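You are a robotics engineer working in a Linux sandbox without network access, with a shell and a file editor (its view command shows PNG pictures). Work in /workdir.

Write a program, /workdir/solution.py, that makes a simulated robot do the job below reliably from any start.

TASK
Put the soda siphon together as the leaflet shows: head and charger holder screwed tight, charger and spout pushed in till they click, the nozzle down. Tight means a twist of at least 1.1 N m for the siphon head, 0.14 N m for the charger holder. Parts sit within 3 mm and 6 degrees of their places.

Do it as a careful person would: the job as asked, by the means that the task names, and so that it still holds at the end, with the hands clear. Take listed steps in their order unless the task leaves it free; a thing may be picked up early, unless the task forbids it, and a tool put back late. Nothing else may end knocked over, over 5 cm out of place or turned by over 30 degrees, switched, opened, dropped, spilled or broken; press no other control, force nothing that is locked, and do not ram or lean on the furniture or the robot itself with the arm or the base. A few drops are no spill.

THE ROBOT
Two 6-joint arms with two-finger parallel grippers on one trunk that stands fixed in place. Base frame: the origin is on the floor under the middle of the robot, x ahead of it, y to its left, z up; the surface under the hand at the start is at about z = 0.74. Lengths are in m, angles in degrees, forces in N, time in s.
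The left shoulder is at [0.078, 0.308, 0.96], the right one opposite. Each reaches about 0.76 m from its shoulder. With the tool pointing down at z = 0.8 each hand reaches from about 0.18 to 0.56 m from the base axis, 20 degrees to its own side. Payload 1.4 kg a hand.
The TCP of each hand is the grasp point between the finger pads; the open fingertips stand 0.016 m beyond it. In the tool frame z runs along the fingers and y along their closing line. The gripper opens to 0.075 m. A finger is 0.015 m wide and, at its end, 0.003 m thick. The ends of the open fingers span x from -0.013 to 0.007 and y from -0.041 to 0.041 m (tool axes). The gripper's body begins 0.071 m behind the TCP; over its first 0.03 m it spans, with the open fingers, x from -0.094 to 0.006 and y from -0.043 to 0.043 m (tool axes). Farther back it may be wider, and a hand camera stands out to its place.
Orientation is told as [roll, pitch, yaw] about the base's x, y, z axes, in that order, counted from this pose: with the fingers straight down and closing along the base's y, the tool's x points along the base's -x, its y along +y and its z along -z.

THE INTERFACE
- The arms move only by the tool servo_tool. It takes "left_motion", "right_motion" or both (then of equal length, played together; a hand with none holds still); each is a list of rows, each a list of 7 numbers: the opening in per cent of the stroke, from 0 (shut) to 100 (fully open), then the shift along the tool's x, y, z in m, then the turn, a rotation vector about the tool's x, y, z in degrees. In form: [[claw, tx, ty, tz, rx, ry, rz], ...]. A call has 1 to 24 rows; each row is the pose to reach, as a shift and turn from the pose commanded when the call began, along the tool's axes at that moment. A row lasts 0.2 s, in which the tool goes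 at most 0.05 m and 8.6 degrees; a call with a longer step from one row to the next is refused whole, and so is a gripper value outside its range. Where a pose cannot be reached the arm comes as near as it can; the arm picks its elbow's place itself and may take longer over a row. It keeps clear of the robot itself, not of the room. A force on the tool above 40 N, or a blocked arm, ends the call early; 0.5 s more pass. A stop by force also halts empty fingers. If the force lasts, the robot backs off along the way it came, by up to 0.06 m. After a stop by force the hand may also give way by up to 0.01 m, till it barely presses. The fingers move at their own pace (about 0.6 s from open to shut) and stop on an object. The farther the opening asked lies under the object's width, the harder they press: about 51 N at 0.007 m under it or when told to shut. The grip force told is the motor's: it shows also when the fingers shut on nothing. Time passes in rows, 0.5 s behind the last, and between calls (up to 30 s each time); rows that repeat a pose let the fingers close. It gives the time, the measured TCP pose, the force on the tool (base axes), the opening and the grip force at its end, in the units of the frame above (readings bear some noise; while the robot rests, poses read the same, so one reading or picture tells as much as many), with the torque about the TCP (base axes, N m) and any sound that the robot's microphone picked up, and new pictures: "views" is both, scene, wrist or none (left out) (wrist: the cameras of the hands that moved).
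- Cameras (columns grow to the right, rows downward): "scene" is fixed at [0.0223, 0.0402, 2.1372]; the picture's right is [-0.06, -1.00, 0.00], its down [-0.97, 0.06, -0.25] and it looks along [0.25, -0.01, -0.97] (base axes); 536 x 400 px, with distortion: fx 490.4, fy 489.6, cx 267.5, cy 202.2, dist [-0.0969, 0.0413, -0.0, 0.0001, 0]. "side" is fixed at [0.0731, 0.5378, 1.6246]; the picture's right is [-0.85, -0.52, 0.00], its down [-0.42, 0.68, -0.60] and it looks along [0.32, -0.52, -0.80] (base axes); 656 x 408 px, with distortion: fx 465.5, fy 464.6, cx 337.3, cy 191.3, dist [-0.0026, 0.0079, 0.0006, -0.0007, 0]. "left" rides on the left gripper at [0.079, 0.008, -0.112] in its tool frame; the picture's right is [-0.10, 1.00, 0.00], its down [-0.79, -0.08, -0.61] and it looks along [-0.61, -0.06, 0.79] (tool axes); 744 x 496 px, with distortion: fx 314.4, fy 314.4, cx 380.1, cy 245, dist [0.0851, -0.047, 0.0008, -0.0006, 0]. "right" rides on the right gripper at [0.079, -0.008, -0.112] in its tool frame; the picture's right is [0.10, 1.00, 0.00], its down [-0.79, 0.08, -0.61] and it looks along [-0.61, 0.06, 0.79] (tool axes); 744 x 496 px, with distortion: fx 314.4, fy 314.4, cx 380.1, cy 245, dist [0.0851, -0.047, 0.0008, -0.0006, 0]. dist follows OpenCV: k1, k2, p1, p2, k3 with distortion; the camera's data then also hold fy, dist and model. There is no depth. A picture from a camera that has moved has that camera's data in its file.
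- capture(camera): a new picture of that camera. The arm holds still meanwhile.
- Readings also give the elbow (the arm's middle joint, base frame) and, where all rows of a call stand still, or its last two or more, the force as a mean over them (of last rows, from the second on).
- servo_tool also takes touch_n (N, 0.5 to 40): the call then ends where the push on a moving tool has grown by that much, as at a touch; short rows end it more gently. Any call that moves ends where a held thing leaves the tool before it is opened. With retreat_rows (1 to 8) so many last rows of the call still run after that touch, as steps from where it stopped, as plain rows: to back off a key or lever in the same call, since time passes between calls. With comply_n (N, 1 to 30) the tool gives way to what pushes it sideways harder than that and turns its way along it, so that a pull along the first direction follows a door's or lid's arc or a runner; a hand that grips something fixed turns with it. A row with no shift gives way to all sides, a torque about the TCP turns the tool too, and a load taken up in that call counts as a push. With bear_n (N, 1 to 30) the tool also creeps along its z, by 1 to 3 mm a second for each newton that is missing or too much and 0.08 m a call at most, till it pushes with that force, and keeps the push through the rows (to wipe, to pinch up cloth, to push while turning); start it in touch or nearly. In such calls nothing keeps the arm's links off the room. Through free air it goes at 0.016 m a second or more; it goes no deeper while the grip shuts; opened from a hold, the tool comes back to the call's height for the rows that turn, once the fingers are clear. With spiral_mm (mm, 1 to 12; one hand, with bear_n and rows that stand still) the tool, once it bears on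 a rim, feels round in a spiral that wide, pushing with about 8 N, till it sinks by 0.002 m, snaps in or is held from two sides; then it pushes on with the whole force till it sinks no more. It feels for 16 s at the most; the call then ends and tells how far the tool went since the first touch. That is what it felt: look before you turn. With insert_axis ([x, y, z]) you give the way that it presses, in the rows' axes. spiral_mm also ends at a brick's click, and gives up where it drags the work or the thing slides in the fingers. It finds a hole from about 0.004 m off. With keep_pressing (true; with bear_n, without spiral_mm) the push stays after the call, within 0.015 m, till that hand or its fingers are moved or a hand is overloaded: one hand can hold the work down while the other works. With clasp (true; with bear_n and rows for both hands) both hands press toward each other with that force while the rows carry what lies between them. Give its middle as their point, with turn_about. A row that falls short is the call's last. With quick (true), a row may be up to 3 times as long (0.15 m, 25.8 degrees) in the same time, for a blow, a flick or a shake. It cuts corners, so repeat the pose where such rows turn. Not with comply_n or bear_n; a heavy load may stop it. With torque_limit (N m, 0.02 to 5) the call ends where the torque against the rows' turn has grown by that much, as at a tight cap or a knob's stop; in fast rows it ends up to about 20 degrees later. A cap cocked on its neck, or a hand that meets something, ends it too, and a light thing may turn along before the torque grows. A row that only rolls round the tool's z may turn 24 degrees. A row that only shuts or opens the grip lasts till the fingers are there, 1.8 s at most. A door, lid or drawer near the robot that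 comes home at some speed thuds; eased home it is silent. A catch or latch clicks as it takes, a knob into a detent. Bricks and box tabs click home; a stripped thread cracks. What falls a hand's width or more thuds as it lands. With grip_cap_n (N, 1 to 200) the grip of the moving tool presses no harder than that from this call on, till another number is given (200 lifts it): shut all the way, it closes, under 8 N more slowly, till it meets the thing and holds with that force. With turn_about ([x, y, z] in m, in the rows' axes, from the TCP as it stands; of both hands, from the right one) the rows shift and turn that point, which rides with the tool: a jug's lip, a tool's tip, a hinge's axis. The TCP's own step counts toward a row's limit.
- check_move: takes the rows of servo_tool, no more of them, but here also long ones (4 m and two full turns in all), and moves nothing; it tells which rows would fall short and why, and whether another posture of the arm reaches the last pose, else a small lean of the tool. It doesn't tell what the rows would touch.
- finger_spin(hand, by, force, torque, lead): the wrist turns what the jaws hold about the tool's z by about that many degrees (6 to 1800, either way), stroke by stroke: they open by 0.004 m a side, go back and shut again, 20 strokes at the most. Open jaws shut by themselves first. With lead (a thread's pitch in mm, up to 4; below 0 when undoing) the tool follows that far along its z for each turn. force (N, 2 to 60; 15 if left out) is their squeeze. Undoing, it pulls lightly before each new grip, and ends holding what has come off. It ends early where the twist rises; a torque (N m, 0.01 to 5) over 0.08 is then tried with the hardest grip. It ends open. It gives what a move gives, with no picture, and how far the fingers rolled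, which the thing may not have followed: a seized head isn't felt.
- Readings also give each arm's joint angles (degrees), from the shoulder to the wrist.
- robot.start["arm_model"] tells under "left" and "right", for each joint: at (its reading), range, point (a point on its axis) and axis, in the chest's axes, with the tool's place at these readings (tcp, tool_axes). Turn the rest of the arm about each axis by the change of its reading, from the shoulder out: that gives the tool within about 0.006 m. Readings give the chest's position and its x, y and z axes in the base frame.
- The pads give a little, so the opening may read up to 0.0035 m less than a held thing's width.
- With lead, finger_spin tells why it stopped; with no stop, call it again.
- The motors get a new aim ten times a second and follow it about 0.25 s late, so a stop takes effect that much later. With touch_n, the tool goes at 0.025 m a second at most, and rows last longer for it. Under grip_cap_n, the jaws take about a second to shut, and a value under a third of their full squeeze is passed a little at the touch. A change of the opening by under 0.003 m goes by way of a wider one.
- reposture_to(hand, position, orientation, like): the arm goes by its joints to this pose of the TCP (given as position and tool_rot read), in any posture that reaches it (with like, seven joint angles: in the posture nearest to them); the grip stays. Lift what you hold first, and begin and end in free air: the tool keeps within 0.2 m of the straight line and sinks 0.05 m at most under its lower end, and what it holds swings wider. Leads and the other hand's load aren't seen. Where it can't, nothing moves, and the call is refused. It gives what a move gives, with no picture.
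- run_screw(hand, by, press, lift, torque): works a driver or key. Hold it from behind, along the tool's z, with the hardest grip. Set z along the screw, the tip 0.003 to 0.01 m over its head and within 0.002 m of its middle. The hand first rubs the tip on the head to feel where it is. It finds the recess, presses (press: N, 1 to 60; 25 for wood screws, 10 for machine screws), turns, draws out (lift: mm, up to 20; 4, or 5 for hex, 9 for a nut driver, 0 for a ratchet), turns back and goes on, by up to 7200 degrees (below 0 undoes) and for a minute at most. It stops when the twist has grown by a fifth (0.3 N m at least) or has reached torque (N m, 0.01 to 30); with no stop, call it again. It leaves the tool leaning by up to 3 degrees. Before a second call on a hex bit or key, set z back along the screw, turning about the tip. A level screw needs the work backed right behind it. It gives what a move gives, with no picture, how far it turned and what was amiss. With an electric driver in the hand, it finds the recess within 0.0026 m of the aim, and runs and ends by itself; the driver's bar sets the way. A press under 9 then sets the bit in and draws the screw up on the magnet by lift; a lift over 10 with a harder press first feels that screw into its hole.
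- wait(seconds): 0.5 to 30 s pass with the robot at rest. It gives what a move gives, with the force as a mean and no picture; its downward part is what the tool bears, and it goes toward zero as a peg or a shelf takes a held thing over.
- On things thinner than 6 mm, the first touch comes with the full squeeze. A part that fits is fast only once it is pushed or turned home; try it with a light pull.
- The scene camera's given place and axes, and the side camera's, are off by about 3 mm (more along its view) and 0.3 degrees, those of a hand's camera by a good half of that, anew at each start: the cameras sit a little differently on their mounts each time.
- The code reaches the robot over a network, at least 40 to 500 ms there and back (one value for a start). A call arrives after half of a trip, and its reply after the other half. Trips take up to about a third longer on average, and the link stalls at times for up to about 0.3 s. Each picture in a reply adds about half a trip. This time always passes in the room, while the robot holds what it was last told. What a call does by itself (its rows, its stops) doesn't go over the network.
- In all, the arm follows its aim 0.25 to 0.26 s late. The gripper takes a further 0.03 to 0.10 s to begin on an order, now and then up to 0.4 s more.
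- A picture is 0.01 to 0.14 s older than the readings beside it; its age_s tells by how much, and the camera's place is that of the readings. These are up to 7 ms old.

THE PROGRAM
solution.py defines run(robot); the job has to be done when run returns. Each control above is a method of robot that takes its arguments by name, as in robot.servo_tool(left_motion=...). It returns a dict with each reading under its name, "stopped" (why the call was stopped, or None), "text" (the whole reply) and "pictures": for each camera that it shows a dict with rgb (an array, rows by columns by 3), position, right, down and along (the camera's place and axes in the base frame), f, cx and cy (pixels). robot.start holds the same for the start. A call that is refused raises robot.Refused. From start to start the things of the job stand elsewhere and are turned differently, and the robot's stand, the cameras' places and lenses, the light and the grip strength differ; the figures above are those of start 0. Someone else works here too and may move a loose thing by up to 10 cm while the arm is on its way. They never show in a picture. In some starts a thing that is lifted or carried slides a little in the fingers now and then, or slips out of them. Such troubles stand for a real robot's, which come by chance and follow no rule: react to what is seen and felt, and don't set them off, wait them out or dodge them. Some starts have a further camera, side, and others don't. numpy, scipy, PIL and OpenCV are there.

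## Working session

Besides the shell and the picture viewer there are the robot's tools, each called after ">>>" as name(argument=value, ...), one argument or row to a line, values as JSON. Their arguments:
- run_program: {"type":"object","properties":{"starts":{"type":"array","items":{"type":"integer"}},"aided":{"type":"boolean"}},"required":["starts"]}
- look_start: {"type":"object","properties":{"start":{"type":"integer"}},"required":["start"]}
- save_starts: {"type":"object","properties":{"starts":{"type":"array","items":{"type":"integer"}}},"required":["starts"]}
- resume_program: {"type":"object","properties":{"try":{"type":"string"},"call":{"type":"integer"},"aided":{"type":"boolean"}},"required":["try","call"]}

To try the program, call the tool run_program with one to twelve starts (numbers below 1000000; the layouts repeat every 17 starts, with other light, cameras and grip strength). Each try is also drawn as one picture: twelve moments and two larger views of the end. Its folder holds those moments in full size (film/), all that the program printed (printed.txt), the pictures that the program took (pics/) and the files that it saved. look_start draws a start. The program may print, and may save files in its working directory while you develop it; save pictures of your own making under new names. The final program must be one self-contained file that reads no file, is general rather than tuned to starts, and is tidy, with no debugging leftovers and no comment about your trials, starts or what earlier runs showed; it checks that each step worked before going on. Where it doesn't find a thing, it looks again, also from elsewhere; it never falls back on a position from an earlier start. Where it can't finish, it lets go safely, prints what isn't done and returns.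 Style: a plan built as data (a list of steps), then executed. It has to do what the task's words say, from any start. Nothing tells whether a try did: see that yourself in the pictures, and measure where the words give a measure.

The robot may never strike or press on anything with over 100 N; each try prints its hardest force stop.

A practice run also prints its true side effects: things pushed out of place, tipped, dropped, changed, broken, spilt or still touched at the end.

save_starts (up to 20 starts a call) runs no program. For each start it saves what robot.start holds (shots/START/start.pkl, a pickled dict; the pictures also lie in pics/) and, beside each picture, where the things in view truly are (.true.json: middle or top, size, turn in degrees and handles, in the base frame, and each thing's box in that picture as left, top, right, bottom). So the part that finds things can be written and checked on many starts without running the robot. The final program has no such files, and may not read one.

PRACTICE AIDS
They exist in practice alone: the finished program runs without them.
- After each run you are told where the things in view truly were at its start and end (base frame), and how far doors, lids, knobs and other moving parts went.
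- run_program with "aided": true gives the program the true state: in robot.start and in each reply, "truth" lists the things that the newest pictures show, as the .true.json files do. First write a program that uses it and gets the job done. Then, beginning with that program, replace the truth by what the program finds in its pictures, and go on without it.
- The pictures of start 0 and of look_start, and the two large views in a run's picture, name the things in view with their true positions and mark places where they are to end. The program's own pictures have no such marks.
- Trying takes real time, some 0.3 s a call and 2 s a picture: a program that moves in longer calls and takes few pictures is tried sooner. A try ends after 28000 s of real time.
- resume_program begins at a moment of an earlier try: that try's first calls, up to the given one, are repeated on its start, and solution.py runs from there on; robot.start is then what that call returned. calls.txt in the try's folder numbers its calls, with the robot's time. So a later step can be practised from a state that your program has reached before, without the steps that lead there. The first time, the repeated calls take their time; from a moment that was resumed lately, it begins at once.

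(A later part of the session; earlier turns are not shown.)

```bash
cd /workdir && cat src/e_vision.py; sed -n 1,110p src/i_plan.py; cat mk.sh; cat t60.py
```

```text
# ---------------------------------------------------------------- seeing

def ramp(x, zero, one):
    return np.clip((x - zero) / (one - zero), 0, 1)


# How well a colour suits a surface, from its brightness v and its green and blue shares g and b; the table is 1.
COLOURS = {
    "black": lambda v, g, b: ramp(v, 0.7, 0.42) * ramp(b, 0.55, 0.75) * ramp(b, 1.6, 1.3),
    "red": lambda v, g, b: ramp(g, 0.78, 0.58) * ramp(b - g, -0.16, -0.08),
    "orange": lambda v, g, b: ramp(g, 0.74, 0.62) * ramp(b - g, -0.06, -0.13) * ramp(v, 0.22, 0.42),
    "gold": lambda v, g, b: ramp(g, 0.58, 0.68) * ramp(b - g, -0.2, -0.38),
    "wood": lambda v, g, b: ramp(g, 0.58, 0.68) * ramp(b - g, -0.07, -0.16) * ramp(b - g, -0.48, -0.36),
    "blue": lambda v, g, b: ramp(b, 1.18, 1.52),
    "paper": lambda v, g, b: ramp(v, 0.95, 1.3) * ramp(b, 0.65, 0.8) * ramp(b, 1.4, 1.2),
    "white top": lambda v, g, b: ramp(v, 0.75, 1.1) * ramp(b, 0.65, 0.8) * ramp(b, 1.4, 1.2) * ramp(
        v / (cv2.morphologyEx(v, cv2.MORPH_OPEN, np.ones((27, 27))) + 0.01), 1.04, 1.22),
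    "white": lambda v, g, b: ramp(v, 0.2, 0.4) * ramp(b, 0.65, 0.8) * ramp(b, 1.4, 1.2),
}
LOOKS_LIKE = {"hand": "black", "black top": "black", "hole": "black", "gold top": "gold", "white top": "white"}
PALETTE = [LOOKS_LIKE.get(s, s) for s in SURFACES]
NONE, HAND = SURFACES.index("none"), SURFACES.index("hand")


def sample(image, uv):
    """Bilinear samples at an array of pixels with three dimensions."""
    uv = uv.astype(np.float32)
    return cv2.remap(image, uv[..., 0], uv[..., 1], cv2.INTER_LINEAR, borderMode=cv2.BORDER_REPLICATE)


def windows(image, uv, reach):
    """The square patches around some pixels."""
    uv = np.round(uv).astype(int)
    low = uv.min(0)
    crop = cv2.warpAffine(image, np.c_[np.eye(2), reach - low], (uv.max(0) - low + 2 * reach + 1).tolist(),
                          flags=cv2.INTER_NEAREST)
    return sliding_window_view(crop, (2 * reach + 1,) * 2)[uv[:, 1] - low[1], uv[:, 0] - low[0]]


class View:
    """A hand camera's picture, with its colours told against the table's."""

    def __init__(self, side, picture, grey):
        self.side, self.camera, self.lens = side, side + " camera", Lens(picture)
        self.image = picture["rgb"].astype(np.float32) / np.float32(grey)
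        self.maps = {}

    def colour(self, name):
        if "shares" not in self.maps:
            red, green, blue = cv2.split(cv2.GaussianBlur(self.image, (0, 0), 0.7))
            self.maps["shares"] = (np.maximum(np.maximum(red, green), blue), (green + 0.05) / (red + 0.05),
                                   (blue + 0.05) / (red + 0.05))
        if name not in self.maps:
            self.maps[name] = COLOURS[name](*self.maps["shares"])
        return self.maps[name]

    def edges(self):
        """Each pixel's edge strength times the cosine and the sine of twice its direction."""
        if "edges" not in self.maps:
            tone = cv2.GaussianBlur(np.sqrt(self.image + 0.05), (0, 0), 0.8)
            gx, gy = cv2.Sobel(tone, -1, 1, 0, scale=0.125), cv2.Sobel(tone, -1, 0, 1, scale=0.125)
            xx, yy, xy = (cv2.transform(a * b, np.ones((1, 3))) for a, b in ((gx, gx), (gy, gy), (gx, gy)))
            size = np.sqrt(xx + yy) + 1e-6
            gain = 1 / (size * (size + 0.014))
            self.maps["edges"] = ((xx - yy) * gain, 2 * xy * gain)
        return self.maps["edges"]

    def suits(self, outline, fetch):
        """How well the colours on both sides suit each point of an outline; fetch(map, points, side) reads a map."""
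        result = None
        for a, b in set(zip(outline.inner, outline.outer)):
            chosen, weight = np.flatnonzero((outline.inner == a) & (outline.outer == b)), np.float32(1)
            for own, far, side in ((PALETTE[a], PALETTE[b], -1), (PALETTE[b], PALETTE[a], 1)):
                if own in COLOURS:
                    weight = weight * (0.2 + 0.8 * fetch(self.colour(own), chosen, side))
                elif own == "none" and far in COLOURS and far != "white":
                    weight = weight * (1 - 0.3 * fetch(self.colour(far), chosen, side))
            if np.ndim(weight):
                result = np.ones((len(outline.uv),) + weight.shape[1:], np.float32) if result is None else result
                result[chosen] = weight
        return 1 if result is None else result


def scenery(belief, widths, camera):
    """All known shapes with their poses in a camera's axes."""
    back = inverse(belief.pose(camera))
    shapes = {name: SHAPES[name] for name in belief.things()}
    shapes.update({side: hand_shape(side, round(widths[side], 4)) for side in SIDES})
    return {name: (shape, back @ belief.pose(name)) for name, shape in shapes.items()}


def cast(scene, rays):
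    """Distance, surface and the number in the scene of what each ray from the camera meets first."""
    depth, surface, number = np.full(len(rays), np.inf), np.zeros(len(rays), int), np.full(len(rays), -1)
    for i, (shape, T) in enumerate(scene):
        d, s = shape.cast(T, rays)
        nearer = d < depth
        depth[nearer], surface[nearer], number[nearer] = d[nearer], s[nearer], i
    return depth, surface, number


class Outline:
    """The visible edges of a shape whose pose T is given in the camera's axes."""

    def __init__(self, shape, T, lens, others, count=150):
        self.lens, self.points, self.share = lens, np.zeros((0, 3)), 0.0
        distance = max(norm(apply(T, shape.centre)), 0.06)
        spacing = max(2.2 * distance / lens.f[0], shape.radius / 50)
        points, tangents = shape.edges(origin(inverse(T)), spacing)
        seen, along = apply(T, points), tangents @ axes(T).T
        across = cross(unit(seen), along)
        keep = lens.inside(lens.pixels(seen), 4) & (norm(across) > 0.1)
        if not keep.any():
            return
        length = (norm(across) * spacing * lens.f[0] / norm(seen))[keep]
        points, tangents, seen, across = points[keep], tangents[keep], seen[keep], unit(across[keep])
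        aside = across * 0.25 * distance / lens.f[0]
        rays = unit(np.vstack([seen - aside, seen + aside]))
        depth, surface = (a.reshape(2, -1) for a in shape.cast(T, rays))
        own = (depth.max(0) > norm(seen) - MM) & (surface[0] != surface[1])
        points, tangents, seen, across = points[own], tangents[own], seen[own], across[own]
        depth, surface = depth[:, own], surface[:, own]
        wide = aside[own] * 6
        near, behind, _ = (a.reshape(2, -1) for a in cast(others, unit(np.vstack([seen - wide, seen + wide]))))
        surface = np.where((near < depth - MM) & (surface == NONE), behind, surface)
        looks = np.array(PALETTE)[surface]
        clear = (near.min(0) > norm(seen) - 3 * MM) & ~((looks[0] == looks[1]) & (behind == HAND).any(0))
        self.share = clear.sum() / max(len(clear), 1) * keep.mean()
        self.length = length[own] @ clear
        run = np.cumsum(length[own] * clear) / max(self.length / count, 1.5)
        chosen = np.flatnonzero(np.diff(np.floor(run), prepend=0))
        self.points, self.tangents = points[chosen], tangents[chosen]
        self.inner, self.outer = surface[:, chosen]
        self.across = across[chosen] @ axes(T)
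        outward = np.diff(1.0 * np.isinf(depth[:, chosen]), axis=0)[0]
        self.swell = np.c_[outward, outward * (self.points - shape.centre)[:, 2] / shape.radius]
        self.place(T)

    def place(self, T):
        """Projects the same points for another pose: pixels, normals, and pixels per twist."""
        seen = apply(T, self.points)
        self.uv = self.lens.pixels(seen)
        by_shift = np.swapaxes(self.lens.pixels(seen[:, None] + 1e-5 * np.eye(3)) - self.uv[:, None], 1, 2) / 1e-5
        tangent = unit(rotate(by_shift, self.tangents @ axes(T).T))
        normal = tangent[:, ::-1] * [-1, 1]
        self.normal = normal * np.where(dot(normal, rotate(by_shift, self.across @ axes(T).T)) < 0, -1, 1)[:, None]
        self.by_twist = np.concatenate([by_shift, -by_shift @ skew(seen - origin(T))], -1)
        self.normal_by_twist = np.einsum("ni,nij->nj", self.normal, self.by_twist)


class Match:
    """A shape fitted to a picture. The pose is prior + root @ z, so z counts standard deviations.
    Glare may swell or shrink the outline by so many pixels."""

    def __init__(self, view, shape, prior, cov, others, glare):
        self.view, self.shape, self.prior, self.others, self.glare = view, shape, prior, others, glare
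        values, vectors = np.linalg.eigh(cov + spread(0.3, 0.2))
        self.root = vectors * np.sqrt(np.abs(values))
        self.z, self.support, self.outline = np.zeros(6), 0.0, None

    def pose(self):
        return nudged(self.prior, self.root @ self.z)

    def draw(self):
        self.outline = Outline(self.shape, self.pose(), self.view.lens, self.others)
        return len(self.outline.points) >= 12 and self.view.lens.inside(self.outline.uv).all()

    def blur(self):
        """How many pixels the prior leaves open."""
        return np.sqrt((norm(self.outline.by_twist @ self.root) ** 2).mean(0).max())

    def scan(self, reach, bends=True):
        """Tries all shifts within reach for a few changes of size and tilt, and keeps the best."""
        line, view = self.outline, self.view
        field = line.by_twist @ self.root
        mean = field.mean(0)
        still = np.linalg.svd(mean)[2][2:].T
        _, sizes, ways = np.linalg.svd(line.normal_by_twist @ self.root @ still, full_matrices=False)
        steps = np.minimum(2.0 * sizes[:3] / np.sqrt(len(field)) / 1.3, [5, 2, 1] if bends else 0).astype(int)
        trials = np.array(list(itertools.product(*(np.arange(-n, n + 1) * 2.2 / (n + 0.3) for n in steps))))
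        trials = trials[norm(trials) < 2.9] @ ways[:3] @ still.T
        offsets = np.clip(np.round(np.einsum("nij,tj->tni", field, trials)), -25, 25).astype(int)
        slack = np.abs(offsets).max()
        angle = 2 * np.arctan2(line.normal[:, 1], line.normal[:, 0]).astype(np.float32)[:, None, None]
        cos, sin = (windows(m, line.uv, reach + slack) for m in view.edges())
        response = np.maximum(cos * np.cos(angle) + sin * np.sin(angle), 0) * view.suits(
            line, lambda m, i, side: windows(m, line.uv[i] + 2 * side * line.normal[i], reach + slack))
        response = cv2.dilate(response.reshape(-1, response.shape[2]), np.ones((3, 3))).reshape(response.shape)
        patches = sliding_window_view(response, (2 * reach + 1,) * 2, axis=(1, 2))
        shifts = np.stack(np.meshgrid(*[np.arange(-reach, reach + 1)] * 2), -1) @ np.linalg.pinv(mean).T
        best = -np.inf
        for trial, offset in zip(trials, offsets + slack):
            fit = cv2.blur(patches[np.arange(len(offset)), offset[:, 1], offset[:, 0]].mean(0), (2, 2), anchor=(0, 0))
            score = fit - dot(self.z + trial + shifts, self.z + trial + shifts) / 150
            if score.max() > best:
                best, at = score.max(), np.unravel_index(score.argmax(), score.shape)
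                z, self.support = self.z + trial + shifts[at], fit[at]
        self.z = z

    def probe(self, reach):
        """The distance along each normal to the likeliest edge, and how good that edge is."""
        line, view = self.outline, self.view
        s = np.arange(-reach - 1.25, reach + 1.3, 0.5)
        path = line.uv[:, None] + s[:, None] * line.normal[:, None]
        beside = (line.normal[:, ::-1] * [-1, 1])[:, None]
        profile = sum(sample(view.image, path + k * beside) for k in (-1, 0, 1)) / 3
        step = norm(profile[:, 3:] - profile[:, :-3])
        s, path = (s[3:] + s[:-3]) / 2, (path[:, 3:] + path[:, :-3]) / 2
        angle = 2 * np.arctan2(line.normal[:, 1], line.normal[:, 0])[:, None]
        cos, sin = (sample(m, path) for m in view.edges())
        good = np.maximum(cos * np.cos(angle) + sin * np.sin(angle), 0) * view.suits(
            line, lambda m, i, side: sample(m, path[i] + 2 * side * line.normal[i, None]))
        peak = (step[:, 1:-1] >= step[:, 2:]) & (step[:, 1:-1] > step[:, :-2])
        score = peak * good[:, 1:-1] * np.sqrt(step[:, 1:-1]) * np.exp(-0.5 * (s[1:-1] / (0.8 * reach)) ** 2)
        rows, i = np.arange(len(score)), score.argmax(1) + 1
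        a, b, c = step[rows, i - 1], step[rows, i], step[rows, i + 1]
        found = score.max(1) > 0
        return np.where(found, s[i] + 0.25 * (a - c) / np.minimum(a - 2 * b + c, -1e-6), 0), found * good[rows, i]

    def settle(self, reach):
        """One round of robust least squares on the edges near the outline."""
        self.outline.place(self.pose())
        gap, good = self.probe(reach)
        J, swell = self.outline.normal_by_twist, self.glare * self.outline.swell
        A, fit = np.c_[J @ self.root, swell], np.r_[self.z, 0, 0]
        gap = gap + A @ fit
        trust = good * min(self.outline.length / 6, 40) / len(gap) / max(0.5, reach / 3) ** 2
        for _ in range(5):
            weight = trust / (1 + ((gap - A @ fit) / (reach / 3)) ** 2)
            fit = np.linalg.solve(A.T @ (weight[:, None] * A) + np.eye(8), A.T @ (weight * gap))
        self.z, self.support = fit[:6], float(np.mean(good * ramp(np.abs(gap - A @ fit), 1.6, 0.6)))
        told = np.linalg.inv(swell.T @ (weight[:, None] * swell) + np.eye(2)) @ (swell.T * weight)
        weighed = J.T * weight - (J.T * weight) @ swell @ told
        self.information, self.pull = weighed @ J, weighed @ gap

    def find(self):
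        """Looks as far around the prior as that leaves open. False if the shape is out of view."""
        if not self.draw():
            return False
        if self.blur() > 1.2:
            self.scan(int(min(3.5 * self.blur() + 2, 70)))
        return True

    def polish(self):
        for reaches in ((4, 3), (2, 1.5, 1.5)):
            if not self.draw():
                self.support = 0.0
                return
            for reach in reaches:
                self.settle(reach)

    def merit(self):
        """The support, less for a shape that is mostly hidden."""
        return self.support * min(self.outline.share + 0.25, 1)

    def overlap(self, colour):
        """How well a colour's patch in the picture and that colour on the shape coincide."""
        T, grid = self.pose(), np.linspace(-1.2, 1.2, 90) * self.shape.radius
        middle = apply(T, self.shape.centre)
        across = unit(cross(middle, Y))
        rays = unit(middle + grid[:, None, None] * across + grid[:, None] * cross(unit(middle), across)).reshape(-1, 3)
        uv = self.view.lens.pixels(rays)
        _, surface, number = cast([(self.shape, T), *self.others], rays)
        drawn, seen = np.array(PALETTE)[surface] == colour, sample(self.view.colour(colour), uv[None])[0]
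        told = self.view.lens.inside(uv) & ((number == 0) | ~drawn)
        return np.minimum(drawn, seen) @ told / (np.maximum(drawn, seen) @ told + 1)

    def evidence(self, swing=0.0):
        """The fit as information, no surer than shapes and lenses allow, nor than so many degrees of a swing
        between the fingers."""
        T = self.pose()
        middle = apply(T, self.outline.points.mean(0))
        floor = spread(0.12 + 0.7 * norm(middle), 0.3)
        floor[:3, :3] += np.outer(middle, middle) * 0.005 ** 2
        M, tool = carry(origin(T) - middle), inverse(MOUNTS[self.view.side])
        hinge = carry(origin(T) - origin(tool))[:, 3:] @ tool[:3, 1] * np.radians(swing)
        soften = np.linalg.inv(np.eye(6) + self.information @ (M @ floor @ M.T + np.outer(hinge, hinge)))
        return soften @ self.information, soften @ self.pull


# ---------------------------------------------------------------- the parts, and where to take them

@dataclasses.dataclass(frozen=True)
class Grip:
    """The middle between the fingers' contacts, the width there and how far the fingertips
    reach past it, in mm; the leans of the tool that suit it, in degrees; and whether the part fits its base so held."""
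    at: tuple
    width: float
    bite: float
    tilts: tuple
    cost: float = 0.0
    slants: tuple = (0,)
    yaws: tuple = (0,)
    flips: tuple = (0, 180)
    fits: bool = True

    def grasps(self):
        """The tool's poses in the part's axes. A shallow bite is taken with the fingers' leading corner."""
        R = tool_turns(self.tilts, [0], self.flips)
        corner = max(5.5 - self.bite, 0) * np.clip(-4 * R[:, 2, 0], -1, 1)
        frames = pose(np.array(self.at) * MM, turn(Z, self.yaws) @ turn(X, self.slants))[:, None]
        return (frames @ pose(R=R) @ pose((np.outer(-corner, X) + (self.bite - 16) * Z) * MM)).reshape(-1, 4, 4)

    def opening(self):
        return min(STROKE, (self.width + 20) * MM)

    def middle(self):
        return (16 - self.bite) * MM * Z


@dataclasses.dataclass(frozen=True)
class Part:
    """How a part is held and how it goes on its base. It enters along its own axis `way`, over `entry` mm,
    with `play` mm to spare at the mouth, and is let go `over` mm short of its seat; below 0 it is pressed.
    It passes further `rims` so many mm short of its seat. The helping hand has the grip `hold` on the siphon.
    While the part stands, the fingers may come as `near` to some things as given in mm."""
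    grips: tuple
    base: str = None
    seat: np.ndarray = None
    entry: float = 0.0
    play: float = 0.0
    over: float = 0.0
    way: tuple = (0, 0, -1)
    rims: tuple = ()
    round: bool = True
    snaps: bool = False
    hold: Grip = None
    near: dict = dataclasses.field(default_factory=dict)

    def seats(self):
        return self.seat @ (SPINS if self.way[2] else SPINS[:1])


@dataclasses.dataclass(frozen=True)
class Thread:
    """How a part is screwed on: it sinks by `pitch` mm a turn and `travel` mm in all. From a twist of `snug` N m on
    it is turned in steps of `step` degrees toward a twist of `aim`; `enough` makes it tight."""
    grip: Grip
    hold: Grip
    pitch: float
    travel: float
    snug: float
    enough: float
    aim: float
    step: float


def seat(x, y, z, yaw=0):
    return pose(np.array([x, y, z]) * MM, turn(Z, yaw))


def spins(degrees):
    return pose(R=turn(Z, degrees))


WORKER, HELPER = "right", "left"
BODY = Grip((0, 0, 95), 59.6, 17, (76, 80), flips=(180,))
COLLAR = Grip((0, 0, 163), 49.6, 16, (72, 76, 80), flips=(180,))
PARTS = {
    "foot": Part((Grip((0, 35.6, 16), 8.5, 4.5, (0, 15, 30), slants=(14,)),)),
    "bottle": Part((Grip((0, 0, 154), 35.2, 10, (0, 10, 20, 30, 45)), Grip((0, 0, 85), 59.6, 14, (45, 60, 75, 90), 3)),
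                   "foot", seat(0, 0, 5), 17, 2.5, -3),
    "sleeve": Part((Grip((0, 0, 53), 35.2, 5, (0, 10, 20, 30, 45, 60, 75)),
                    Grip((0, 0, 16), 27.2, 6, (90, 115, 130, 145), 3)),
                   "bottle", seat(0, 0, 115), 50, 2.3, 4),
    "tube": Part((Grip((0, 0, 152.5), 29.6, 5, (30, 40, 50, 60, 70, 80, 95)),
                  Grip((0, 0, 112), 8, 6, (60, 85, 110, 125))),
                 "sleeve", seat(0, 0, -94), 150, 5, 9),
    "gasket": Part((Grip((0, 0, 3.6), 32, 2.2, (0, 10, 20, 30)), Grip((0, 0, 3.6), 32, 3, (45, 60), 3)),
                   "tube", seat(0, 0, 155), 16, 2.2, 0.5),
    "head": Part((Grip((0, 0, 46.5), 36, 4, (0, 10, -10, 20, -20, 30, -30), yaws=(90,)),
                  Grip((0, 0, 12), 49.6, 7, (45, 60, 75, 90, 110, 135), 9, yaws=tuple(range(0, 360, 15)))),
                 "bottle", seat(0, 0, 162), 22, 1.8, -1, rims=(9,), round=False),
    "spout": Part((Grip((-17, 0, 0), 16.2, 5, (0, 10, 20, 30, 45)),
                   Grip((-22, 0, 0), 16.2, 5, (0, -7, -14, -21, -30), 1),
                   Grip((-15.5, 0, 0), 55, 3, tuple(range(-180, 180, 12)), 3, yaws=(90,), fits=False),
                   Grip((-14, 0, 0), 16.2, 5, (-40, -20, 0, 20, 40), 5, slants=(120, 180, 240))),
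                  "head", seat(0, -32.3, 45, 90), 12, 1.3, 0, (1, 0, 0), round=False, snaps=True, hold=COLLAR,
                  near={"block": 0.5}),
    "charger": Part((Grip((0, 0, 42), 17.8, 14, (0, 10, 20, 30, 45)),
                     Grip((0, 0, 45), 17.8, 5, (30, 45, 60, 75, 90), 2)),
                    "head", seat(52, 0, 45), 10, 2, 0, snaps=True, hold=COLLAR),
    "holder": Part((Grip((0, 0, 48), 30.2, 13, (0, 10, 20, 30, 45, -10, -20, -45), flips=(0,)),
                    Grip((0, 0, 48), 30.2, 8, (45, 60, 75, 90), 2)),
                   "head", seat(52, 0, 47.3), 63, 2.5, -1, rims=(7,), hold=COLLAR),
}
THREADS = {
    "head": Thread(Grip((0, 0, 46.5), 36, 4, (10, 5, 15, 20), yaws=(90,), flips=(0,)), BODY, 3, 8.6, 0.3, 1.3, 1.5, 4),
#!/bin/bash
# mk.sh [resume state] [extra file]: development build
cd /workdir
{ echo 'import os; os.environ["OMP_NUM_THREADS"]="1"; os.environ["OPENBLAS_NUM_THREADS"]="1"'; cat src/[a-y]_*.py | sed 's/^        if support > enough:/        self.note(view, match)\n&/'; cat dev.py pk.py; echo "RESUME = '${1:+/workdir/runs/$1}'"; [ -n "$2" ] && cat $2; } > solution.py
python3 -c "import ast;ast.parse(open('solution.py').read())"
from lib import *
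import sys
name=sys.argv[1]
for a in sys.argv[2:]:
    d,n=a.split(':'); b0,w,grey,side,pic,jpg=pload(f'runs/{d}/v{int(n):03d}.pkl'); pic['rgb']=cv2.imdecode(jpg,1); line=a
    for k in range(2):
        b=b0.copy(); e=Eyes(b,w,grey); v=e.view(side,pic); sup={}; e.note=lambda view,m:sup.__setitem__(m.name,m.support)
        t=time.time(); e.track_fingers(v); r=e.track_all(v,[name]); T=b.pose(name)
        line+=f" | {r[name]} {sup.get(name,0):.2f} up {np.round(T[2,:3],2)} c {np.round(apply(T,SHAPES[name].centre)*1000)} {time.time()-t:.0f}s"
    print(line,flush=True)
```

```bash
cd /workdir && head -3 runs/039_start100/calls.txt; awk '{print}' runs/039_start100/calls.txt | cut -c1-110 | sed -n '395,520p' | grep -n -i -E "capture|views" | head -60; ls runs/039_start100/pics | grep png | sed -n '95,150p' | tr '\n' ' '
```

```text
1 2.6 s servo_tool
2 5.8 s servo_tool
3 7.2 s servo_tool
3:397 758.1 s capture
6:400 762.6 s capture
9:403 776.6 s capture
11:405 779.0 s capture
15:409 785.0 s capture
20:414 801.4 s capture
27:421 810.4 s capture
32:426 825.7 s capture
34:428 828.1 s capture
39:433 839.1 s capture
42:436 846.4 s capture
49:443 856.3 s capture
54:448 872.4 s capture
56:450 874.4 s capture
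60:454 879.6 s capture
64:458 890.0 s capture
71:465 899.9 s capture
74:468 906.1 s capture
76:470 908.2 s capture
80:474 913.3 s capture
84:478 924.1 s capture
86:480 926.8 s capture
92:486 934.0 s capture
94:488 937.6 s capture
96:490 940.6 s capture
97:491 940.8 s capture
103:497 947.7 s capture
104:498 948.0 s capture
113:507 962.6 s capture
115:509 965.0 s capture
119:513 970.4 s capture
121:515 975.6 s capture
123:517 978.7 s capture
124:518 979.0 s capture
126:520 980.7 s capture
317_right.png 322_right.png 324_right.png 338_right.png 341_right.png 343_right.png 354_right.png 357_right.png 359_right.png 370_right.png 373_right.png 376_right.png 389_right.png 393_right.png 395_right.png 414_right.png 417_left.png 421_right.png 423_right.png 435_right.png 438_left.png 440_left.png 443_left.png 446_left.png 449_right.png 452_right.png 456_right.png 461_right.png 468_right.png 474_left.png 476_left.png 481_left.png 484_left.png 491_left.png 497_right.png 499_right.png 503_right.png 507_right.png 514_right.png 517_right.png 519_right.png 523_right.png 528_left.png 530_left.png 536_left.png 538_right.png 540_left.png 541_right.png 547_left.png 548_right.png 557_right.png 559_right.png 564_right.png 566_right.png 568_left.png 569_right.png 
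```

```bash
cd /workdir && cat > sheet2.py <<'E'
import sys,cv2,numpy as np
d=sys.argv[1]; out=sys.argv[2]; ims=[]
for n in sys.argv[3:]:
    im=cv2.imread(f'runs/{d}/pics/{n}.png'); im=cv2.resize(im,(496,330)); cv2.putText(im,n,(5,20),0,0.6,(0,255,255),2); ims.append(im)
while len(ims)%4: ims.append(ims[0]*0)
cv2.imwrite(out,np.vstack([np.hstack(ims[i:i+4]) for i in range(0,len(ims),4)]))
E
python3 sheet2.py 039_start100 s100a.png 438_left 440_left 443_left 446_left 449_right 452_right 456_right 461_right 468_right 474_left 476_left 481_left 484_left 491_left 497_right 499_right; python3 sheet2.py 039_start100 s100b.png 503_right 507_right 514_right 517_right 519_right 523_right 528_left 530_left 536_left 538_right 540_left 541_right 547_left 548_right 557_right 559_right
```

```text
(no output)
```

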